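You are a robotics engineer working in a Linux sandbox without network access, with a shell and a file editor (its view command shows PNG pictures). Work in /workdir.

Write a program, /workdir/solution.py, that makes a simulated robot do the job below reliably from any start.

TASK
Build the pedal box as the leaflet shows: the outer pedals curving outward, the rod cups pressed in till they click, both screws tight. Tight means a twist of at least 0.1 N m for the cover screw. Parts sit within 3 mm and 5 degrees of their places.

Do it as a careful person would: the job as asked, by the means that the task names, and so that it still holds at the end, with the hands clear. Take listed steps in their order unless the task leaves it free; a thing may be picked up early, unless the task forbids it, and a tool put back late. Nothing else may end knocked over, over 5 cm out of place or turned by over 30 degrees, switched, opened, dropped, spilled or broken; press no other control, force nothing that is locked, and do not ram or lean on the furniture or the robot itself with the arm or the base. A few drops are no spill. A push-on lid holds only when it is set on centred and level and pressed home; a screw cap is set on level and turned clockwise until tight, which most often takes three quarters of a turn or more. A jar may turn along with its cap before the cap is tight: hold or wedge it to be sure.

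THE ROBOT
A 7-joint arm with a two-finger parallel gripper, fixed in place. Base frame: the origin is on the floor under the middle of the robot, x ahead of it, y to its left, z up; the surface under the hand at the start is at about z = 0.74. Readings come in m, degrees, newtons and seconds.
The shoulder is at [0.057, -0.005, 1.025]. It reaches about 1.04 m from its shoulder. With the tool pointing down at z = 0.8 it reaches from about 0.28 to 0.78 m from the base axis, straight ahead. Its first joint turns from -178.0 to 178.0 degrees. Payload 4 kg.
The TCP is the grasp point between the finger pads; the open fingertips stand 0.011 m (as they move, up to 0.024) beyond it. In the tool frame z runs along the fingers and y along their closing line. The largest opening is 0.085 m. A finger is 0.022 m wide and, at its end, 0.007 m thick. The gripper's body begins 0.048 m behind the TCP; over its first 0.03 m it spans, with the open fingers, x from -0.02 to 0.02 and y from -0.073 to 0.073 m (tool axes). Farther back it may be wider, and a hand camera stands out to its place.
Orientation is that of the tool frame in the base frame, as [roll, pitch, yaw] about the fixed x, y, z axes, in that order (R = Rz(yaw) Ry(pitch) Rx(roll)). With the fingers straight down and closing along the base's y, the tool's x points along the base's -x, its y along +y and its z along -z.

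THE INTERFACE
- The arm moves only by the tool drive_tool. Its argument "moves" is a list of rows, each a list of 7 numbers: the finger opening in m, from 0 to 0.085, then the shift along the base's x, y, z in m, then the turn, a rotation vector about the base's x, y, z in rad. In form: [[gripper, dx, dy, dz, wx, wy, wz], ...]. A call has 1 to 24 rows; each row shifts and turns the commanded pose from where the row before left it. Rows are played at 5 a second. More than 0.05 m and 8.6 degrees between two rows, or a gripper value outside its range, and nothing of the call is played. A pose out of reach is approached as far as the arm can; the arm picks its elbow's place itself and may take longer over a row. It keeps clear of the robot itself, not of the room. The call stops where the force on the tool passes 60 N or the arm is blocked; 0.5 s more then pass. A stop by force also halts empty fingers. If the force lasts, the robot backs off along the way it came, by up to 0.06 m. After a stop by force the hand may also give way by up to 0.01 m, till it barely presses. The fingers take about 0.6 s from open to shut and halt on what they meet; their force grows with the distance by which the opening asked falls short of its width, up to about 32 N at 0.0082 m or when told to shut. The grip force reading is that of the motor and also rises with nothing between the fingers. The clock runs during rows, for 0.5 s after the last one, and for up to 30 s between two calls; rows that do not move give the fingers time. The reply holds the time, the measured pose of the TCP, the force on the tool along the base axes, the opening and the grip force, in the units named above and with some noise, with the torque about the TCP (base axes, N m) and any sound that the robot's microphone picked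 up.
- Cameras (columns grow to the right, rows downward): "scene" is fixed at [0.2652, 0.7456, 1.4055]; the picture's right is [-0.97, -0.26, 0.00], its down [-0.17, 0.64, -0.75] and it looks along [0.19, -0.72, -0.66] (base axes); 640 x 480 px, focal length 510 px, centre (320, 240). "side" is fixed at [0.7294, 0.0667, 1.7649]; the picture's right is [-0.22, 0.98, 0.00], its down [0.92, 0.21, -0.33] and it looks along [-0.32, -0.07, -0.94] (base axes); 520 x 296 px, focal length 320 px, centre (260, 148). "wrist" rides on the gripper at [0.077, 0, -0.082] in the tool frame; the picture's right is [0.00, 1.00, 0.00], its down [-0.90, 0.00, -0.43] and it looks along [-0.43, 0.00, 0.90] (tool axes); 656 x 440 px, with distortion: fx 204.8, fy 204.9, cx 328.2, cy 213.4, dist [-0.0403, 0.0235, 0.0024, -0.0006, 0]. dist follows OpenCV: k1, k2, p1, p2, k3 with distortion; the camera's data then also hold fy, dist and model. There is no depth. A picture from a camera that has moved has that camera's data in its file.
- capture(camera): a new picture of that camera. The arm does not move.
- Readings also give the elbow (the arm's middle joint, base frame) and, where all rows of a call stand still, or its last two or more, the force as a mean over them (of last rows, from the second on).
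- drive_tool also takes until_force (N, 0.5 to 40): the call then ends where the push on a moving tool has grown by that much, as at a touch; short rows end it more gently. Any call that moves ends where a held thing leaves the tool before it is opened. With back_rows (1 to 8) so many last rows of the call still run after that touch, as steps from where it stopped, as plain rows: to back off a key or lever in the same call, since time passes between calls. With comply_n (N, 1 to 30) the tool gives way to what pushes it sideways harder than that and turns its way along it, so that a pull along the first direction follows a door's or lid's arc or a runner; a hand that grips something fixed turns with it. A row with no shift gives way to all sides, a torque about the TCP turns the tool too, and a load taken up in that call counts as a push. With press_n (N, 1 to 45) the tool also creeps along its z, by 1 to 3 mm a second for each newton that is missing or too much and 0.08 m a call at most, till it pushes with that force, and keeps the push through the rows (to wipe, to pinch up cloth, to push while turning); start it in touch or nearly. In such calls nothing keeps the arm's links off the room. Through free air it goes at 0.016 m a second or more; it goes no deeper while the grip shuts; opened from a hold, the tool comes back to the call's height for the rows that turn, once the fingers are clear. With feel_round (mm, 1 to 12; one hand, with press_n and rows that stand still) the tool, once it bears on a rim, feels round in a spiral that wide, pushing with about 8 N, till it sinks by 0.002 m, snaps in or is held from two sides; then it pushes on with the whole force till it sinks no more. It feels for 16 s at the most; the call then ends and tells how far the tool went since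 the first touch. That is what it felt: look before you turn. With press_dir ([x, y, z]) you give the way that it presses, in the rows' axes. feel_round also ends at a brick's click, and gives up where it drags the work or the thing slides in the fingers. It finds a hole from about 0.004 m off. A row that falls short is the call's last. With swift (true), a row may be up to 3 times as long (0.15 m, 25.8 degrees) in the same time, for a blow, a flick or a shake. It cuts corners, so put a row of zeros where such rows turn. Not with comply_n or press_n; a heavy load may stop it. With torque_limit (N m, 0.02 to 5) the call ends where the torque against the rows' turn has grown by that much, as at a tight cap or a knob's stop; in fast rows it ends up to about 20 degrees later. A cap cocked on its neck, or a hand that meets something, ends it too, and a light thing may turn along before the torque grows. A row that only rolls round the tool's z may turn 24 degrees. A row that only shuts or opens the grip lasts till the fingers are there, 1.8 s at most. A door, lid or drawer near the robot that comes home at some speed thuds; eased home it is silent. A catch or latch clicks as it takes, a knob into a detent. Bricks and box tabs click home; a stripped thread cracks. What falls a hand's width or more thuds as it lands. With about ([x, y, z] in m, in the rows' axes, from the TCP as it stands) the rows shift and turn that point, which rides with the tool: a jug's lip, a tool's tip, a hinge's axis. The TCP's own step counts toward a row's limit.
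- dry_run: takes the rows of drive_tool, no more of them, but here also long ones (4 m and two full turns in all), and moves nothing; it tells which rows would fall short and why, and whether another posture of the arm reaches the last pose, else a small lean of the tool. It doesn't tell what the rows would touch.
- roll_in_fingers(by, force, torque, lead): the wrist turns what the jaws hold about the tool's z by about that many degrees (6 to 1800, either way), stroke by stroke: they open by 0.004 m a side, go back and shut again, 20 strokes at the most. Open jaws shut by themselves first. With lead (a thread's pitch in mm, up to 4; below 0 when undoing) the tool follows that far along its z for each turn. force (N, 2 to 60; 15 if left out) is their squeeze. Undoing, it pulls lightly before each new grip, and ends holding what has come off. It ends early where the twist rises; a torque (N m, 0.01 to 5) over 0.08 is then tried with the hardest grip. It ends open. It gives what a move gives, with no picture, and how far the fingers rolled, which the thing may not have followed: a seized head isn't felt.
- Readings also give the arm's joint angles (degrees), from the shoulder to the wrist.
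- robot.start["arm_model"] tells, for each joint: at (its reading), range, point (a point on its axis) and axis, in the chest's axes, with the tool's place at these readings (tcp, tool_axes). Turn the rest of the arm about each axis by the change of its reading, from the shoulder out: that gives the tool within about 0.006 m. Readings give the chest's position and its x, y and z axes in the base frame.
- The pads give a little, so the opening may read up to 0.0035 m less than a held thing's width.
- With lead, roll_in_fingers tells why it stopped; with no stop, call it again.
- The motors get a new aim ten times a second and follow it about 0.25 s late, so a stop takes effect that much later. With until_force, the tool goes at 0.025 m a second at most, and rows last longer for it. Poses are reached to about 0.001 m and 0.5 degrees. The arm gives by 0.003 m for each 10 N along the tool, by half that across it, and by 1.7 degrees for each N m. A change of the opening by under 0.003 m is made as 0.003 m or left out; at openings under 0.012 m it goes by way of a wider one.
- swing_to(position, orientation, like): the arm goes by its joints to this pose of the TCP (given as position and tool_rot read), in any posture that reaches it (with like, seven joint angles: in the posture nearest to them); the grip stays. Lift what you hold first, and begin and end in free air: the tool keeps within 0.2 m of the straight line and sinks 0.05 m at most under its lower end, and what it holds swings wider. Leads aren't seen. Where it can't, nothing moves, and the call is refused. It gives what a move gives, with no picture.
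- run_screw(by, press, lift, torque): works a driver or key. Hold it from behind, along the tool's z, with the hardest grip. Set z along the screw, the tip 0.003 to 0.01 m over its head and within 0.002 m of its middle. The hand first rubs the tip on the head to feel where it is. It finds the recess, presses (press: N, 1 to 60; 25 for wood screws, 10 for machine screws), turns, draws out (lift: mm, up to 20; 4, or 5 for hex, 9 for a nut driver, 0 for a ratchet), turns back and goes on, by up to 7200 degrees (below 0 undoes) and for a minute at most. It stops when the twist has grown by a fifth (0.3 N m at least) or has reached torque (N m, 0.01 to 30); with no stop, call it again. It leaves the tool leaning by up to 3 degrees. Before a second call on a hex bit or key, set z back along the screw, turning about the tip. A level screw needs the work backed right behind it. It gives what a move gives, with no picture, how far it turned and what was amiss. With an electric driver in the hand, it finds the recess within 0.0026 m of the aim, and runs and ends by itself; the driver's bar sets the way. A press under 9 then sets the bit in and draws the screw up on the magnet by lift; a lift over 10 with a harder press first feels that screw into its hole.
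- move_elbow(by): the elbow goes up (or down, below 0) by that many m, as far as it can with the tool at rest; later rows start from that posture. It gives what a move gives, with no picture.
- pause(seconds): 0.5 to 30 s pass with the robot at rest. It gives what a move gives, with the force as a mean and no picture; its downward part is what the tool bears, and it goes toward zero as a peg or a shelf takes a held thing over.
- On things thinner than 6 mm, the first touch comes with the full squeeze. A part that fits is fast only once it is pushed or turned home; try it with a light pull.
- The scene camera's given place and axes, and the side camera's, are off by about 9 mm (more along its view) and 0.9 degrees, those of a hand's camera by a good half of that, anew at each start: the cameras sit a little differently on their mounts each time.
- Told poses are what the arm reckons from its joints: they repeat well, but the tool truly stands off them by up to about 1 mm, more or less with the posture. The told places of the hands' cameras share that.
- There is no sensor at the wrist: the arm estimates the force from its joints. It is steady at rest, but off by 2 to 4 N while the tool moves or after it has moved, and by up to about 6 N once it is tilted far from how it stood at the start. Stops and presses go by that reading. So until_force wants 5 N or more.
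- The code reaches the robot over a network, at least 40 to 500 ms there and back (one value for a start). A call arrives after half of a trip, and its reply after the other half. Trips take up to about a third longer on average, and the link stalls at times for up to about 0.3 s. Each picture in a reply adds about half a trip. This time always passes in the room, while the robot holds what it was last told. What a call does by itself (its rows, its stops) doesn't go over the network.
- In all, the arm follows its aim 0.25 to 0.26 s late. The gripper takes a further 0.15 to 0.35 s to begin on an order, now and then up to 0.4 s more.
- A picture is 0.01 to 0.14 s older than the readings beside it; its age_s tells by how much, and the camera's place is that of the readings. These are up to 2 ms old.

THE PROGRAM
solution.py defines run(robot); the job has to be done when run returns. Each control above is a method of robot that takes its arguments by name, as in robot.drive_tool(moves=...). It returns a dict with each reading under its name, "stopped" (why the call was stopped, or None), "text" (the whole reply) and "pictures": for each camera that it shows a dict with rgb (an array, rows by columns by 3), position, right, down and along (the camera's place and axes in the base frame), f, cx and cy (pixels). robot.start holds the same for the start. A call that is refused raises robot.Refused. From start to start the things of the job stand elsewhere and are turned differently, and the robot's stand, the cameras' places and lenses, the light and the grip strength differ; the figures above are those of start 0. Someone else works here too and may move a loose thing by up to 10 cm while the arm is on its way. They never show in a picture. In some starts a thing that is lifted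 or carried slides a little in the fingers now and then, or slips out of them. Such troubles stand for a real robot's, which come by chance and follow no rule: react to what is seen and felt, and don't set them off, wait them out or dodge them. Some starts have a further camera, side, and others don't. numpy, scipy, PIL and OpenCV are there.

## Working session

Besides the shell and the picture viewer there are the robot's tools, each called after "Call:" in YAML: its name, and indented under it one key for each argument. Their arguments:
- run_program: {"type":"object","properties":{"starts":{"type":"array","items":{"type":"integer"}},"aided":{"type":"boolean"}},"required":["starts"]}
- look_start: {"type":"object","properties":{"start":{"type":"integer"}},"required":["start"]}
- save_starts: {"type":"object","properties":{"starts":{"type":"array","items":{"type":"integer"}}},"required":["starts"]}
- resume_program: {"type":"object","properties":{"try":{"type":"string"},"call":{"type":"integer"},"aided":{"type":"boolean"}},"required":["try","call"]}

Start 0 reads:
time: 0.0
position: [0.4479, 0.1037, 1.0892]
tool_rot: [180.0, 0.0, -180.0]
ft_force: [0.0, 0.0, 0.0]
torque: [0.0, 0.0, 0.0]
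gripper_width: 0.0853
finger_force: 0.0
joint angles: [-30.0, 24.8, -68.7, 83.1, 23.0, 87.6, 142.3]
elbow: [0.203, -0.0941, 1.4089]
chest position: [0.0002, 0.0001, 1.0248]
chest axes: [[1.0, 0.0004, 0.0], [-0.0004, 1.0, 0.0], [0.0, 0.0, 1.0]]
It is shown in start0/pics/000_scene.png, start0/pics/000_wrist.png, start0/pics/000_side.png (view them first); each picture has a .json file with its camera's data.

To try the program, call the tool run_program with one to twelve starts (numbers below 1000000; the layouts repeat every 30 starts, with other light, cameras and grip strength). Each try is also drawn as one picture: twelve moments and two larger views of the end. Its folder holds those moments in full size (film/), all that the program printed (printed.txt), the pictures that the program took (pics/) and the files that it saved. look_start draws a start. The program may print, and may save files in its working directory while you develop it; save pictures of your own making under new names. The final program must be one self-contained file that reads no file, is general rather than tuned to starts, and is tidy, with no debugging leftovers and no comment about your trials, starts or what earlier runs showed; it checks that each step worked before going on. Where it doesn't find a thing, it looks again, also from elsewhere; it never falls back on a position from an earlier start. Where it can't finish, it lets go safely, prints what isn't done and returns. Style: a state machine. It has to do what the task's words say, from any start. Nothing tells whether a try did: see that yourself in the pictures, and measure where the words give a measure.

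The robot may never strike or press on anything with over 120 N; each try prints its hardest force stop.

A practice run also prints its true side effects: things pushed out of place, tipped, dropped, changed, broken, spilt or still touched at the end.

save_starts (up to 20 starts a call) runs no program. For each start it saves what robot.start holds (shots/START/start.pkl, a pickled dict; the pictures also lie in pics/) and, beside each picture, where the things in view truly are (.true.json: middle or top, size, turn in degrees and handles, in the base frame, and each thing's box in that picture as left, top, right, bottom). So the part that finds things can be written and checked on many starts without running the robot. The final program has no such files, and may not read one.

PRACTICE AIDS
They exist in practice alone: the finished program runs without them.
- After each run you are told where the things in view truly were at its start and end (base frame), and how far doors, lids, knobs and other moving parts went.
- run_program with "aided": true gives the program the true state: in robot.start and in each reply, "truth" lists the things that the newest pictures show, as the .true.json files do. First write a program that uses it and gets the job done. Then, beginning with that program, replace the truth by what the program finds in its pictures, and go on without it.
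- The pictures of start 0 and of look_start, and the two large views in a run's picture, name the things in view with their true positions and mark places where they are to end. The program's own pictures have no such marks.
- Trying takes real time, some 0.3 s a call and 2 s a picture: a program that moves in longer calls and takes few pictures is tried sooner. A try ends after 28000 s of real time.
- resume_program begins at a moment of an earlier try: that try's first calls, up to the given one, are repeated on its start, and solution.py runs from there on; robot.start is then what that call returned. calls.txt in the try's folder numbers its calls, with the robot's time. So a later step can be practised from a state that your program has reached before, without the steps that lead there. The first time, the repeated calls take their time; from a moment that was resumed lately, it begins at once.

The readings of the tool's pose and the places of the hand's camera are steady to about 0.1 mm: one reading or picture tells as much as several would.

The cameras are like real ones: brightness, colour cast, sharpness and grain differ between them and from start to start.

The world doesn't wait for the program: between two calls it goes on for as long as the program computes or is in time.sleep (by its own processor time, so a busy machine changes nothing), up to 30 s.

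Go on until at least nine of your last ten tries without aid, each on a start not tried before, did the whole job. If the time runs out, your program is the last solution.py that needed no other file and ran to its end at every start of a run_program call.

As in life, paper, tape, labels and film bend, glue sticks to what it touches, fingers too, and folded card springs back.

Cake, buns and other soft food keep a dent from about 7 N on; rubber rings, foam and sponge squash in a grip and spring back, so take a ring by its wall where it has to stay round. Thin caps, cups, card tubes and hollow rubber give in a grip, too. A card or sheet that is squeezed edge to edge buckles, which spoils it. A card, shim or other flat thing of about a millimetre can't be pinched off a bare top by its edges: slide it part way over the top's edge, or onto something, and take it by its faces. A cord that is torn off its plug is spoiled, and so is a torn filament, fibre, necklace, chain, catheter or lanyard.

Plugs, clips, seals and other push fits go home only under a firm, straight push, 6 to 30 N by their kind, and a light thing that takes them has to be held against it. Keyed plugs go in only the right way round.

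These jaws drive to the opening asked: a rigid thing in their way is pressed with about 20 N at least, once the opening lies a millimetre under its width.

```bash
cd /workdir; ls -laR . | head -50; cat start0/pics/*.json; nproc; free -g; python3 -c "import numpy, scipy, cv2, PIL; print(numpy.__version__, scipy.__version__, cv2.__version__, PIL.__version__)"; python3 --version
```

```text
.:
total 16
drwxr-xr-x  4 agent agent 4096 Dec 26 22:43 .
drwxr-xr-x 22 root  root  4096 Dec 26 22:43 ..
drwxr-xr-x  2 agent agent 4096 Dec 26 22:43 pics
drwxr-xr-x  3 agent agent 4096 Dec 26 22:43 start0

./pics:
total 8
drwxr-xr-x 2 agent agent 4096 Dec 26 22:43 .
drwxr-xr-x 4 agent agent 4096 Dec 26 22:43 ..

./start0:
total 12
drwxr-xr-x 3 agent agent 4096 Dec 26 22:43 .
drwxr-xr-x 4 agent agent 4096 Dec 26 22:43 ..
drwxr-xr-x 2 agent agent 4096 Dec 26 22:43 pics

./start0/pics:
total 1168
drwxr-xr-x 2 agent agent   4096 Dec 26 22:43 .
drwxr-xr-x 3 agent agent   4096 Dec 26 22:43 ..
-rw-r--r-- 1 agent agent    199 Jan  1  1970 000_scene.json
-rw-r--r-- 1 agent agent 464966 Jan  1  1970 000_scene.png
-rw-r--r-- 1 agent agent    198 Jan  1  1970 000_side.json
-rw-r--r-- 1 agent agent 247269 Jan  1  1970 000_side.png
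-rw-r--r-- 1 agent agent    275 Jan  1  1970 000_wrist.json
-rw-r--r-- 1 agent agent 456879 Jan  1  1970 000_wrist.png
{"position": [0.2652, 0.7456, 1.4055], "right": [-0.9661, -0.2582, 0.0], "down": [-0.1709, 0.6393, -0.7497], "along": [0.1936, -0.7243, -0.6618], "f": 509.7, "cx": 320.0, "cy": 240.0, "age_s": 0.091}{"position": [0.7294, 0.0667, 1.7649], "right": [-0.2208, 0.9753, 0.0], "down": [0.9212, 0.2085, -0.3285], "along": [-0.3204, -0.0725, -0.9445], "f": 320.0, "cx": 260.0, "cy": 148.0, "age_s": 0.066}{"position": [0.3712, 0.1037, 1.1702], "right": [-0.0027, 1.0, -0.0003], "down": [0.9021, 0.0027, 0.4315], "along": [0.4315, 0.0009, -0.9021], "f": 204.8, "cx": 328.2, "cy": 213.4, "fy": 204.9, "dist": [-0.0403, 0.0235, 0.0024, -0.0006, 0], "model": "radial", "age_s": 0.021}2
               total        used        free      shared  buff/cache   available
Mem:               3           0           3           0           0           3
Swap:              0           0           0
2.3.5 1.16.1 4.12.0 12.3.0
Python 3.13.15
```

View /workdir/start0/pics/000_scene.png

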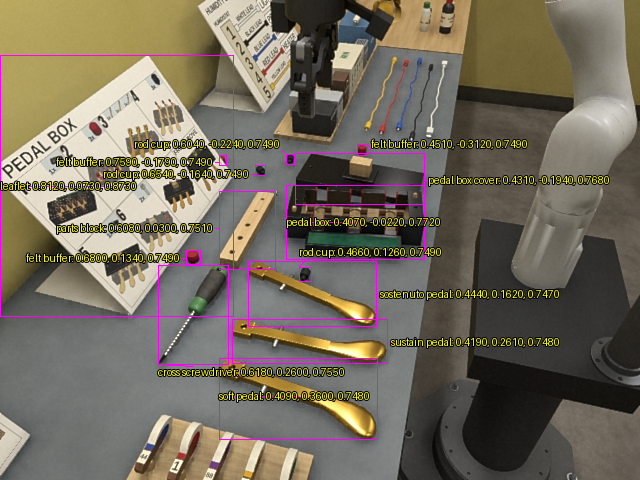

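View /workdir/start0/pics/000_wrist.png

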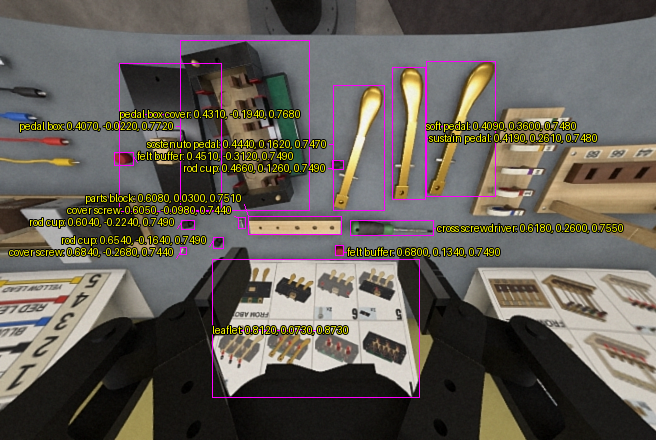

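View /workdir/start0/pics/000_side.png

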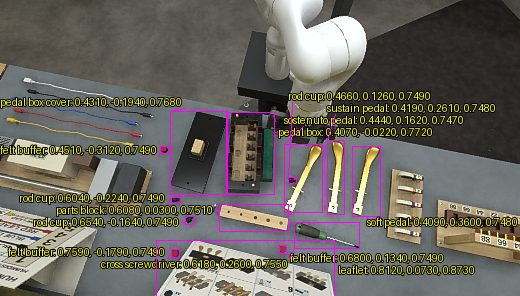

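Call:
save_starts:
  starts: [0,1,2,3,4,5,6,7,8,9,10,11,12,13,14,15,16,17,18,19]

```text
shots/0: start.pkl, pics/000_scene.true.json, pics/000_wrist.true.json, pics/000_side.true.json
shots/1: start.pkl, pics/000_scene.true.json, pics/000_wrist.true.json, pics/000_side.true.json
shots/2: start.pkl, pics/000_scene.true.json, pics/000_wrist.true.json, pics/000_side.true.json
shots/3: start.pkl, pics/000_scene.true.json, pics/000_wrist.true.json, pics/000_side.true.json
shots/4: start.pkl, pics/000_scene.true.json, pics/000_wrist.true.json, pics/000_side.true.json
shots/5: start.pkl, pics/000_scene.true.json, pics/000_wrist.true.json, pics/000_side.true.json
shots/6: start.pkl, pics/000_scene.true.json, pics/000_wrist.true.json, pics/000_side.true.json
shots/7: start.pkl, pics/000_scene.true.json, pics/000_wrist.true.json, pics/000_side.true.json
shots/8: start.pkl, pics/000_scene.true.json, pics/000_wrist.true.json, pics/000_side.true.json
shots/9: start.pkl, pics/000_scene.true.json, pics/000_wrist.true.json, pics/000_side.true.json
shots/10: start.pkl, pics/000_scene.true.json, pics/000_wrist.true.json, pics/000_side.true.json
shots/11: start.pkl, pics/000_scene.true.json, pics/000_wrist.true.json, pics/000_side.true.json
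shots/12: start.pkl, pics/000_scene.true.json, pics/000_wrist.true.json, pics/000_side.true.json
shots/13: start.pkl, pics/000_scene.true.json, pics/000_wrist.true.json, pics/000_side.true.json
shots/14: start.pkl, pics/000_scene.true.json, pics/000_wrist.true.json, pics/000_side.true.json
shots/15: start.pkl, pics/000_scene.true.json, pics/000_wrist.true.json, pics/000_side.true.json
shots/16: start.pkl, pics/000_scene.true.json, pics/000_wrist.true.json, pics/000_side.true.json
shots/17: start.pkl, pics/000_scene.true.json, pics/000_wrist.true.json, pics/000_side.true.json
shots/18: start.pkl, pics/000_scene.true.json, pics/000_wrist.true.json, pics/000_side.true.json
shots/19: start.pkl, pics/000_scene.true.json, pics/000_wrist.true.json, pics/000_side.true.json
```

```bash
cd /workdir; ls -R shots/0; cat shots/0/pics/000_wrist.true.json; echo; python3 -c "
import pickle
d=pickle.load(open('shots/0/start.pkl','rb'))
for k,v in d.items():
    if k=='pictures':
        for c,p in v.items(): print(c,{a:(b if a!='rgb' else b.shape) for a,b in p.items()})
    else: print(k,v)
"; ls shots/*/pics | head -40
```

```text
shots/0:
pics
start.pkl

shots/0/pics:
000_scene.json
000_scene.png
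000_scene.true.json
000_side.json
000_side.png
000_side.true.json
000_wrist.json
000_wrist.png
000_wrist.true.json
{"time_s": 0.0, "things": [{"name": "pedal box", "centre": [0.407, -0.022, 0.772], "size": [0.26, 0.144, 0.065], "yaw": 10.0, "tilt": 0, "foot_top_z": [0.74, 0.805], "box": [180, 40, 309, 210]}, {"name": "felt buffer", "centre": [0.68, 0.134, 0.749], "size": [0.022, 0.022, 0.018], "yaw": 57.0, "tilt": 0, "foot_top_z": [0.74, 0.758], "box": [335, 245, 343, 255]}, {"name": "soft pedal", "centre": [0.409, 0.36, 0.748], "size": [0.053, 0.246, 0.015], "yaw": -96.0, "tilt": 0, "foot_top_z": [0.74, 0.755], "box": [426, 61, 495, 196]}, {"name": "felt buffer", "centre": [0.451, -0.312, 0.749], "size": [0.022, 0.022, 0.018], "yaw": 162.0, "tilt": 0, "foot_top_z": [0.74, 0.758], "box": [114, 152, 133, 165]}, {"name": "sostenuto pedal", "centre": [0.444, 0.162, 0.747], "size": [0.042, 0.246, 0.015], "yaw": -104.0, "tilt": 0, "foot_top_z": [0.74, 0.755], "box": [333, 85, 384, 210]}, {"name": "felt buffer", "centre": [0.759, -0.179, 0.749], "size": [0.022, 0.022, 0.018], "yaw": -19.0, "tilt": 0, "foot_top_z": [0.74, 0.758]}, {"name": "sustain pedal", "centre": [0.419, 0.261, 0.748], "size": [0.053, 0.246, 0.015], "yaw": -90.0, "tilt": 0, "foot_top_z": [0.74, 0.755], "box": [392, 67, 425, 199]}, {"name": "pedal box cover", "centre": [0.431, -0.194, 0.768], "size": [0.268, 0.11, 0.056], "yaw": -3.0, "tilt": 0, "foot_top_z": [0.74, 0.796], "box": [119, 63, 221, 211]}, {"name": "rod cup", "centre": [0.654, -0.164, 0.749], "size": [0.018, 0.018, 0.024], "yaw": 139.0, "tilt": 90, "foot_top_z": [0.74, 0.758], "box": [213, 237, 223, 248]}, {"name": "rod cup", "centre": [0.466, 0.126, 0.749], "size": [0.018, 0.018, 0.024], "yaw": 89.0, "tilt": 90, "foot_top_z": [0.74, 0.758], "box":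 [332, 160, 343, 169]}, {"name": "rod cup", "centre": [0.604, -0.224, 0.749], "size": [0.018, 0.018, 0.024], "yaw": 102.0, "tilt": 90, "foot_top_z": [0.74, 0.758], "box": [181, 220, 194, 229]}, {"name": "cover screw", "centre": [0.684, -0.268, 0.744], "size": [0.011, 0.011, 0.025], "yaw": 22.0, "tilt": 82, "foot_top_z": [0.736, 0.752], "box": [180, 247, 186, 254]}, {"name": "cover screw", "centre": [0.605, -0.098, 0.744], "size": [0.011, 0.011, 0.025], "yaw": -63.0, "tilt": 82, "foot_top_z": [0.736, 0.752], "box": [238, 217, 245, 228]}, {"name": "parts block", "centre": [0.608, 0.03, 0.751], "size": [0.21, 0.036, 0.022], "yaw": -90.0, "tilt": 0, "foot_top_z": [0.74, 0.762], "box": [248, 216, 341, 234]}, {"name": "cross screwdriver", "centre": [0.618, 0.26, 0.755], "size": [0.204, 0.034, 0.031], "yaw": 85.0, "tilt": 0, "foot_top_z": [0.74, 0.771], "handles": [[0.613, 0.204, 0.755]], "box": [350, 220, 433, 235]}, {"name": "leaflet", "centre": [0.812, 0.073, 0.873], "size": [0.42, 0.193, 0.265], "yaw": -91.0, "tilt": 0, "foot_top_z": [0.74, 1.005], "box": [212, 259, 419, 397]}]}
stopped None
text time: 0.0
position: [0.4479, 0.1037, 1.0892]
tool_rot: [180.0, 0.0, -180.0]
ft_force: [0.0, 0.0, 0.0]
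torque: [0.0, 0.0, 0.0]
gripper_width: 0.0853
finger_force: 0.0
joint angles: [-30.0, 24.8, -68.7, 83.1, 23.0, 87.6, 142.3]
elbow: [0.203, -0.0941, 1.4089]
chest position: [0.0002, 0.0001, 1.0248]
chest axes: [[1.0, 0.0004, 0.0], [-0.0004, 1.0, 0.0], [0.0, 0.0, 1.0]]
time 0.0
position [0.4479, 0.1037, 1.0892]
tool_rot [180.0, 0.0, -180.0]
ft_force [0.0, 0.0, 0.0]
torque [0.0, 0.0, 0.0]
gripper_width 0.0853
finger_force 0.0
joint angles [-30.0, 24.8, -68.7, 83.1, 23.0, 87.6, 142.3]
elbow [0.203, -0.0941, 1.4089]
chest position [0.0002, 0.0001, 1.0248]
chest axes [[1.0, 0.0004, 0.0], [-0.0004, 1.0, 0.0], [0.0, 0.0, 1.0]]
scene {'position': array([0.2652, 0.7456, 1.4055]), 'right': array([-0.9661, -0.2582,  0.    ]), 'down': array([-0.1709,  0.6393, -0.7497]), 'along': array([ 0.1936, -0.7243, -0.6618]), 'f': 509.7, 'cx': 320.0, 'cy': 240.0, 'age_s': 0.091, 'rgb': (480, 640, 3)}
wrist {'position': array([0.3712, 0.1037, 1.1702]), 'right': array([-2.7e-03,  1.0e+00, -3.0e-04]), 'down': array([0.9021, 0.0027, 0.4315]), 'along': array([ 4.315e-01,  9.000e-04, -9.021e-01]), 'f': 204.8, 'cx': 328.2, 'cy': 213.4, 'fy': 204.9, 'dist': array([-0.0403,  0.0235,  0.0024, -0.0006,  0.    ]), 'model': 'radial', 'age_s': 0.021, 'rgb': (440, 656, 3)}
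side {'position': array([0.7294, 0.0667, 1.7649]), 'right': array([-0.2208,  0.9753,  0.    ]), 'down': array([ 0.9212,  0.2085, -0.3285]), 'along': array([-0.3204, -0.0725, -0.9445]), 'f': 320.0, 'cx': 260.0, 'cy': 148.0, 'age_s': 0.066, 'rgb': (296, 520, 3)}
arm_model {'at': [-30.05, 24.78, -68.73, 83.08, 23.02, 87.61, 142.26], 'range': [[-175.0, 175.0], [-126.0, 126.0], [-175.0, 175.0], [2.0, 145.0], [-175.0, 175.0], [-117.0, 117.0], [-175.0, 175.0]], 'point': [[0.06, 0.0, -0.1284], [0.0573, -0.0047, 0.0], [0.1304, -0.0543, 0.191], [0.2033, -0.0938, 0.3845], [0.3644, 0.0384, 0.3783], [0.448, 0.1034, 0.3739], [0.4479, 0.1035, 0.2065]], 'axis': [[0.0, 0.0, 1.0], [0.5007, 0.8656, 0.0], [-0.3628, 0.2099, -0.9079], [-0.5507, 0.7377, 0.3906], [-0.7899, -0.6118, 0.0416], [-0.6123, 0.7906, -0.0001], [-0.0001, 0.0, 1.0]], 'slides': [False, False, False, False, False, False, False], 'tcp': [0.4479, 0.1035, 0.0644], 'tool_axes': [[-1.0, -0.0003, -0.0001], [-0.0003, 1.0, 0.0], [0.0001, 0.0, -1.0]]}
shots/0/pics:
000_scene.json
000_scene.png
000_scene.true.json
000_side.json
000_side.png
000_side.true.json
000_wrist.json
000_wrist.png
000_wrist.true.json

shots/1/pics:
000_scene.json
000_scene.png
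000_scene.true.json
000_side.json
000_side.png
000_side.true.json
000_wrist.json
000_wrist.png
000_wrist.true.json

shots/10/pics:
000_scene.json
000_scene.png
000_scene.true.json
000_side.json
000_side.png
000_side.true.json
000_wrist.json
000_wrist.png
000_wrist.true.json

shots/11/pics:
000_scene.json
000_scene.png
000_scene.true.json
000_side.json
000_side.png
000_side.true.json
```

```bash
cd /workdir; mkdir -p tmp; python3 -c "
import pickle,cv2,numpy as np
d=pickle.load(open('shots/0/start.pkl','rb'))
im=d['pictures']['scene']['rgb'][:,:,::-1]
cv2.imwrite('tmp/a.png',cv2.resize(im[40:330,0:260],None,fx=4,fy=4,interpolation=cv2.INTER_CUBIC))
cv2.imwrite('tmp/b.png',cv2.resize(im[130:450,140:440],None,fx=4,fy=4,interpolation=cv2.INTER_CUBIC))
"
```

```text
(no output)
```

View /workdir/tmp/a.png

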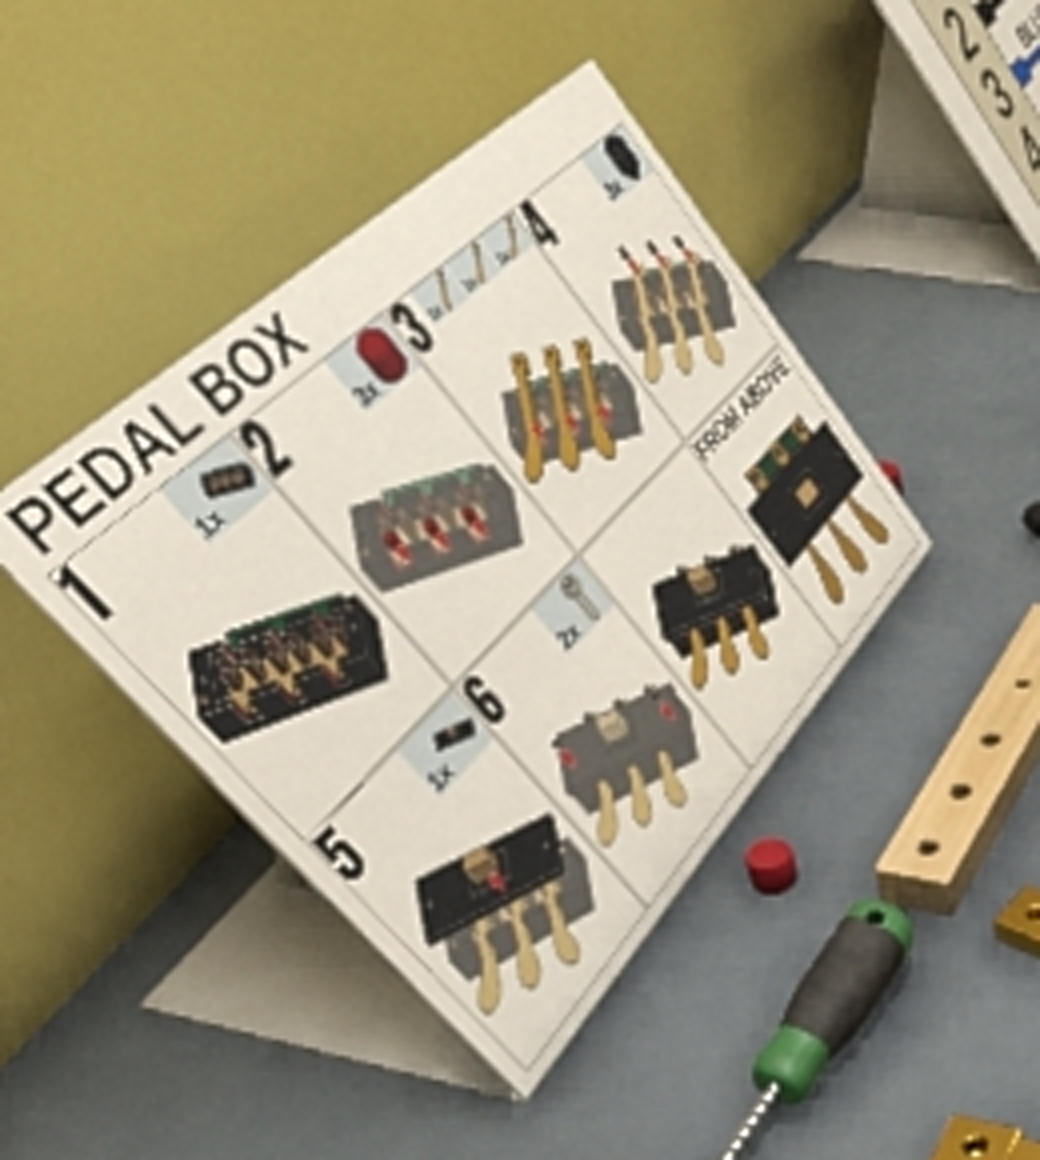

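View /workdir/tmp/b.png

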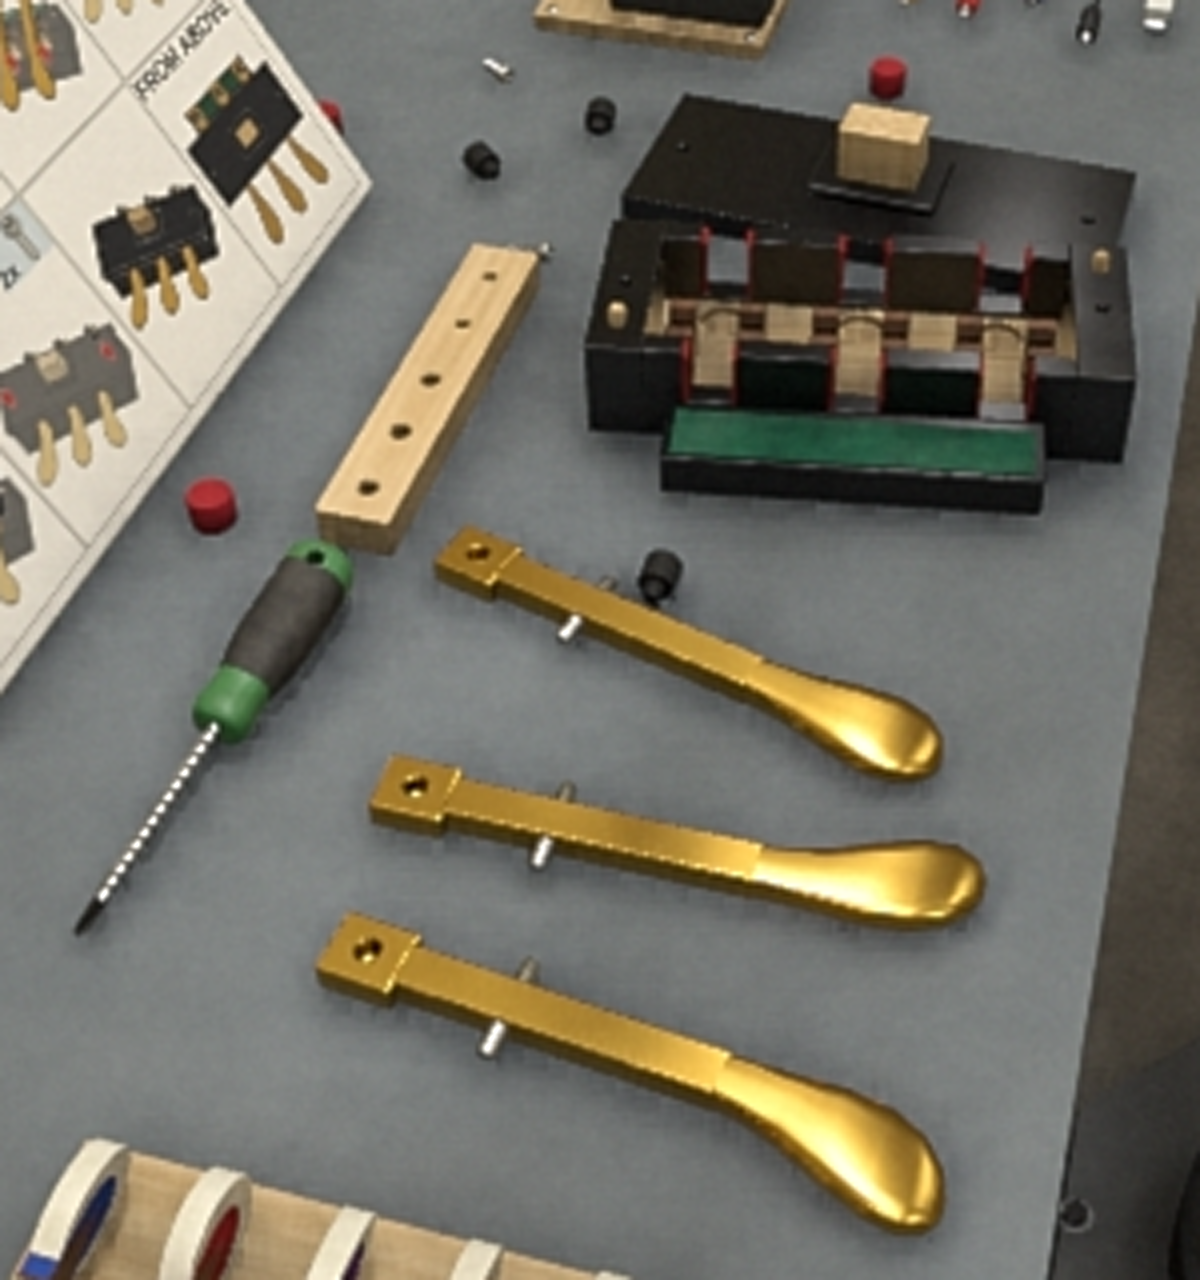

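```bash
cd /workdir; cat > tmp/sum.py <<'E'
import pickle,cv2,numpy as np,json,glob,sys
for s in range(int(sys.argv[1]),int(sys.argv[2])):
    d=pickle.load(open(f'shots/{s}/start.pkl','rb'))
    th={}
    for f in glob.glob(f'shots/{s}/pics/*.true.json'):
        for t in json.load(open(f))['things']:
            th[(t['name'],tuple(t['centre']))]=t
    print('---',s,d['position'],d['tool_rot'],list(d['pictures']),d['chest position'])
    for k in sorted(th):
        t=th[k]; print('  ',t['name'][:18].ljust(18),t['centre'],t['yaw'],t['tilt'], t['size'] if s<3 else '')
E
python3 tmp/sum.py 1 6
python3 -c "
import pickle,cv2,numpy as np
for g in range(2):
  ims=[]
  for s in range(1+g*9,10+g*9):
    d=pickle.load(open(f'shots/{s}/start.pkl','rb'))
    im=d['pictures']['wrist']['rgb'][:,:,::-1].copy()
    print(s,im.shape,d['pictures']['wrist']['f'],d['pictures']['scene']['rgb'].shape)
    im=cv2.resize(im,(656,440))[:330]
    cv2.putText(im,str(s),(5,25),0,1,(0,0,255),2)
    ims.append(im)
  cv2.imwrite(f'tmp/w{g}.png',np.vstack([np.hstack(ims[i*3:i*3+3]) for i in range(3)]))
"
```

```text
--- 1 [0.526, -0.07, 1.0074] [-180.0, 0.1, -179.8] ['scene', 'wrist', 'side'] [0.0, -0.0001, 1.0247]
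   black plug         [0.442, -0.311, 0.747] 0.0 90 [0.014, 0.014, 0.048]
   cover screw        [0.576, 0.171, 0.744] -170.0 82 [0.011, 0.011, 0.025]
   cover screw        [0.657, 0.078, 0.744] -41.0 82 [0.011, 0.011, 0.025]
   felt buffer        [0.583, 0.223, 0.749] -160.0 0 [0.022, 0.022, 0.018]
   felt buffer        [0.599, 0.103, 0.749] 32.0 0 [0.022, 0.022, 0.018]
   felt buffer        [0.726, -0.176, 0.749] -176.0 0 [0.022, 0.022, 0.018]
   pedal box          [0.465, 0.126, 0.772] -88.0 0 [0.26, 0.144, 0.065]
   pedal box cover    [0.55, -0.079, 0.768] 1.0 0 [0.268, 0.11, 0.056]
   red plug           [0.52, -0.323, 0.747] 0.0 90 [0.014, 0.014, 0.048]
   rod cup            [0.514, 0.31, 0.763] 159.0 90 [0.018, 0.018, 0.024]
   rod cup            [0.572, 0.488, 0.749] -149.0 90 [0.018, 0.018, 0.024]
   rod cup            [0.662, 0.029, 0.749] -53.0 90 [0.018, 0.018, 0.024]
   soft pedal         [0.541, 0.426, 0.748] -90.0 0 [0.053, 0.246, 0.015]
   sostenuto pedal    [0.541, 0.302, 0.747] -90.0 0 [0.042, 0.246, 0.015]
   sustain pedal      [0.519, 0.361, 0.748] -90.0 0 [0.053, 0.246, 0.015]
   yellow plug        [0.559, -0.329, 0.747] 0.0 90 [0.014, 0.014, 0.052]
--- 2 [0.4596, 0.0218, 1.0653] [179.7, 0.0, 179.9] ['scene', 'wrist', 'side'] [-0.0001, 0.0001, 1.0249]
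   cover screw        [0.715, -0.07, 0.744] 167.0 82 [0.011, 0.011, 0.025]
   cover screw        [0.761, 0.164, 0.744] 169.0 82 [0.011, 0.011, 0.025]
   felt buffer        [0.461, -0.007, 0.749] 38.0 0 [0.022, 0.022, 0.018]
   felt buffer        [0.547, -0.268, 0.749] -76.0 0 [0.022, 0.022, 0.018]
   felt buffer        [0.656, -0.253, 0.749] -144.0 0 [0.022, 0.022, 0.018]
   parts block        [0.708, 0.08, 0.751] -90.0 0 [0.21, 0.036, 0.022]
   pedal box          [0.583, 0.066, 0.772] -91.0 0 [0.26, 0.144, 0.065]
   pedal box cover    [0.508, -0.15, 0.768] -2.0 0 [0.268, 0.11, 0.056]
   rod cup            [0.57, 0.286, 0.749] 105.0 90 [0.018, 0.018, 0.024]
   rod cup            [0.684, 0.244, 0.752] -3.0 180 [0.018, 0.018, 0.024]
   rod cup            [0.704, -0.124, 0.749] -101.0 90 [0.018, 0.018, 0.024]
   soft pedal         [0.546, 0.427, 0.748] -93.0 0 [0.053, 0.246, 0.015]
   sostenuto pedal    [0.541, 0.252, 0.747] -90.0 0 [0.042, 0.246, 0.015]
   sustain pedal      [0.519, 0.311, 0.748] -90.0 0 [0.053, 0.246, 0.015]
--- 3 [0.4497, 0.0976, 1.1025] [-180.0, 0.1, 179.9] ['scene', 'wrist', 'side'] [-0.0002, -0.0, 1.0246]
   cover screw        [0.617, 0.237, 0.744] -48.0 82 
   cover screw        [0.672, -0.09, 0.744] -89.0 82 
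   felt buffer        [0.391, -0.119, 0.749] 10.0 0 
   felt buffer        [0.646, -0.155, 0.749] 15.0 0 
   felt buffer        [0.705, -0.038, 0.749] -180.0 0 
   parts block        [0.658, 0.08, 0.751] -90.0 0 
   pedal box          [0.549, 0.07, 0.772] -91.0 0 
   pedal box cover    [0.451, -0.235, 0.768] 170.0 0 
   rod cup            [0.408, 0.143, 0.749] -61.0 90 
   rod cup            [0.584, 0.39, 0.749] -76.0 90 
   rod cup            [0.689, -0.229, 0.749] -131.0 90 
   soft pedal         [0.476, 0.407, 0.748] -80.0 0 
   sostenuto pedal    [0.45, 0.252, 0.747] -90.0 0 
   sustain pedal      [0.466, 0.339, 0.748] -80.0 0 
--- 4 [0.4972, -0.2203, 1.0363] [180.0, 0.0, -179.9] ['scene', 'wrist', 'side'] [0.0, -0.0, 1.025]
   blue plug          [0.431, -0.301, 0.747] 0.0 90 
   cover screw        [0.396, 0.113, 0.744] 127.0 82 
   cover screw        [0.722, 0.104, 0.744] -2.0 82 
   felt buffer        [0.409, 0.213, 0.749] -93.0 0 
   felt buffer        [0.657, -0.052, 0.749] 97.0 0 
   felt buffer        [0.687, 0.01, 0.749] -166.0 0 
   pedal box          [0.542, 0.16, 0.772] -89.0 0 
   pedal box cover    [0.483, -0.07, 0.768] 12.0 0 
   red plug           [0.47, -0.273, 0.747] 0.0 90 
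   rod cup            [0.61, 0.383, 0.752] -88.0 180 
   rod cup            [0.669, -0.126, 0.749] -56.0 90 
   rod cup            [0.675, -0.031, 0.749] -34.0 90 
   soft pedal         [0.476, 0.511, 0.748] -75.0 0 
   sostenuto pedal    [0.472, 0.346, 0.747] -88.0 0 
   sustain pedal      [0.469, 0.411, 0.748] -90.0 0 
   yellow plug        [0.509, -0.279, 0.747] 0.0 90 
--- 5 [0.4321, -0.1589, 1.0513] [-180.0, 0.0, 180.0] ['scene', 'wrist', 'side'] [-0.0001, -0.0, 1.0248]
   black plug         [0.442, -0.311, 0.747] 0.0 90 
   cover screw        [0.691, -0.098, 0.744] 156.0 82 
   cover screw        [0.754, 0.045, 0.744] -127.0 82 
   felt buffer        [0.722, -0.193, 0.749] 153.0 0 
   felt buffer        [0.727, -0.039, 0.749] 78.0 0 
   felt buffer        [0.754, 0.099, 0.749] -1.0 0 
   pedal box          [0.593, 0.108, 0.772] -94.0 0 
   pedal box cover    [0.512, -0.13, 0.768] -7.0 0 
   red plug           [0.52, -0.323, 0.747] 0.0 90 
   rod cup            [0.474, 0.193, 0.749] -72.0 90 
   rod cup            [0.775, -0.06, 0.749] -77.0 90 
   rod cup            [0.776, -0.025, 0.749] 171.0 90 
   soft pedal         [0.549, 0.456, 0.748] -78.0 0 
   sostenuto pedal    [0.511, 0.287, 0.747] -88.0 0 
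   sustain pedal      [0.519, 0.361, 0.748] -90.0 0 
   white plug         [0.402, -0.341, 0.747] 0.0 90 
1 (440, 656, 3) 204.8 (480, 640, 3)
2 (440, 656, 3) 204.8 (480, 640, 3)
3 (440, 656, 3) 204.8 (480, 640, 3)
4 (440, 656, 3) 204.8 (480, 640, 3)
5 (440, 656, 3) 204.8 (480, 640, 3)
6 (440, 656, 3) 204.8 (480, 640, 3)
7 (440, 656, 3) 204.8 (480, 640, 3)
8 (440, 656, 3) 204.8 (480, 640, 3)
9 (440, 656, 3) 204.8 (480, 640, 3)
10 (440, 656, 3) 204.8 (480, 640, 3)
11 (440, 656, 3) 204.8 (480, 640, 3)
12 (440, 656, 3) 204.8 (480, 640, 3)
13 (440, 656, 3) 204.8 (480, 640, 3)
14 (440, 656, 3) 204.8 (480, 640, 3)
15 (440, 656, 3) 204.8 (480, 640, 3)
16 (440, 656, 3) 204.8 (480, 640, 3)
17 (440, 656, 3) 204.8 (480, 640, 3)
18 (440, 656, 3) 204.8 (480, 640, 3)
```

View /workdir/tmp/w0.png

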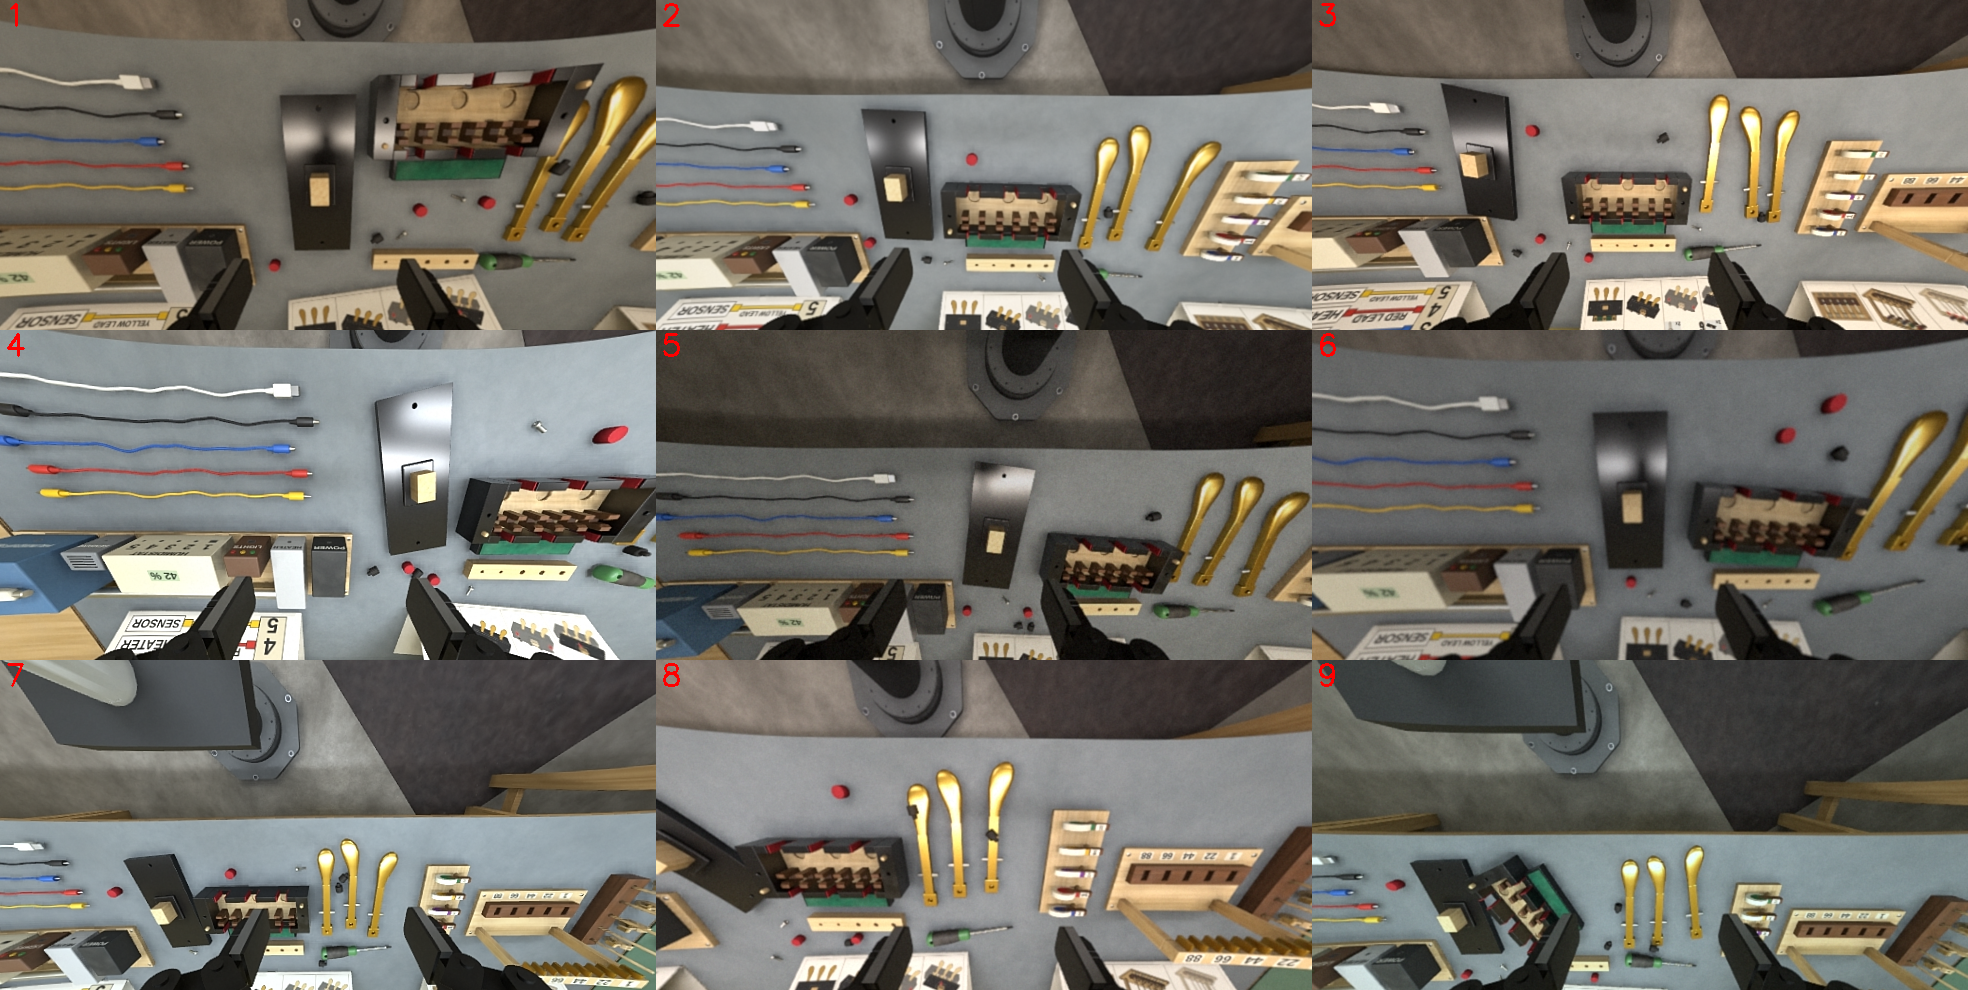

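Call:
save_starts:
  starts: [20,21,22,23,24,25,26,27,28,29,30,31,32,33,34,35,36,37,38,39]

```text
shots/20: start.pkl, pics/000_scene.true.json, pics/000_wrist.true.json, pics/000_side.true.json
shots/21: start.pkl, pics/000_scene.true.json, pics/000_wrist.true.json, pics/000_side.true.json
shots/22: start.pkl, pics/000_scene.true.json, pics/000_wrist.true.json, pics/000_side.true.json
shots/23: start.pkl, pics/000_scene.true.json, pics/000_wrist.true.json, pics/000_side.true.json
shots/24: start.pkl, pics/000_scene.true.json, pics/000_wrist.true.json, pics/000_side.true.json
shots/25: start.pkl, pics/000_scene.true.json, pics/000_wrist.true.json, pics/000_side.true.json
shots/26: start.pkl, pics/000_scene.true.json, pics/000_wrist.true.json, pics/000_side.true.json
shots/27: start.pkl, pics/000_scene.true.json, pics/000_wrist.true.json, pics/000_side.true.json
shots/28: start.pkl, pics/000_scene.true.json, pics/000_wrist.true.json, pics/000_side.true.json
shots/29: start.pkl, pics/000_scene.true.json, pics/000_wrist.true.json, pics/000_side.true.json
shots/30: start.pkl, pics/000_scene.true.json, pics/000_wrist.true.json, pics/000_side.true.json
shots/31: start.pkl, pics/000_scene.true.json, pics/000_wrist.true.json, pics/000_side.true.json
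shots/32: start.pkl, pics/000_scene.true.json, pics/000_wrist.true.json, pics/000_side.true.json
shots/33: start.pkl, pics/000_scene.true.json, pics/000_wrist.true.json, pics/000_side.true.json
shots/34: start.pkl, pics/000_scene.true.json, pics/000_wrist.true.json, pics/000_side.true.json
shots/35: start.pkl, pics/000_scene.true.json, pics/000_wrist.true.json, pics/000_side.true.json
shots/36: start.pkl, pics/000_scene.true.json, pics/000_wrist.true.json, pics/000_side.true.json
shots/37: start.pkl, pics/000_scene.true.json, pics/000_wrist.true.json, pics/000_side.true.json
shots/38: start.pkl, pics/000_scene.true.json, pics/000_wrist.true.json, pics/000_side.true.json
shots/39: start.pkl, pics/000_scene.true.json, pics/000_wrist.true.json, pics/000_side.true.json
```

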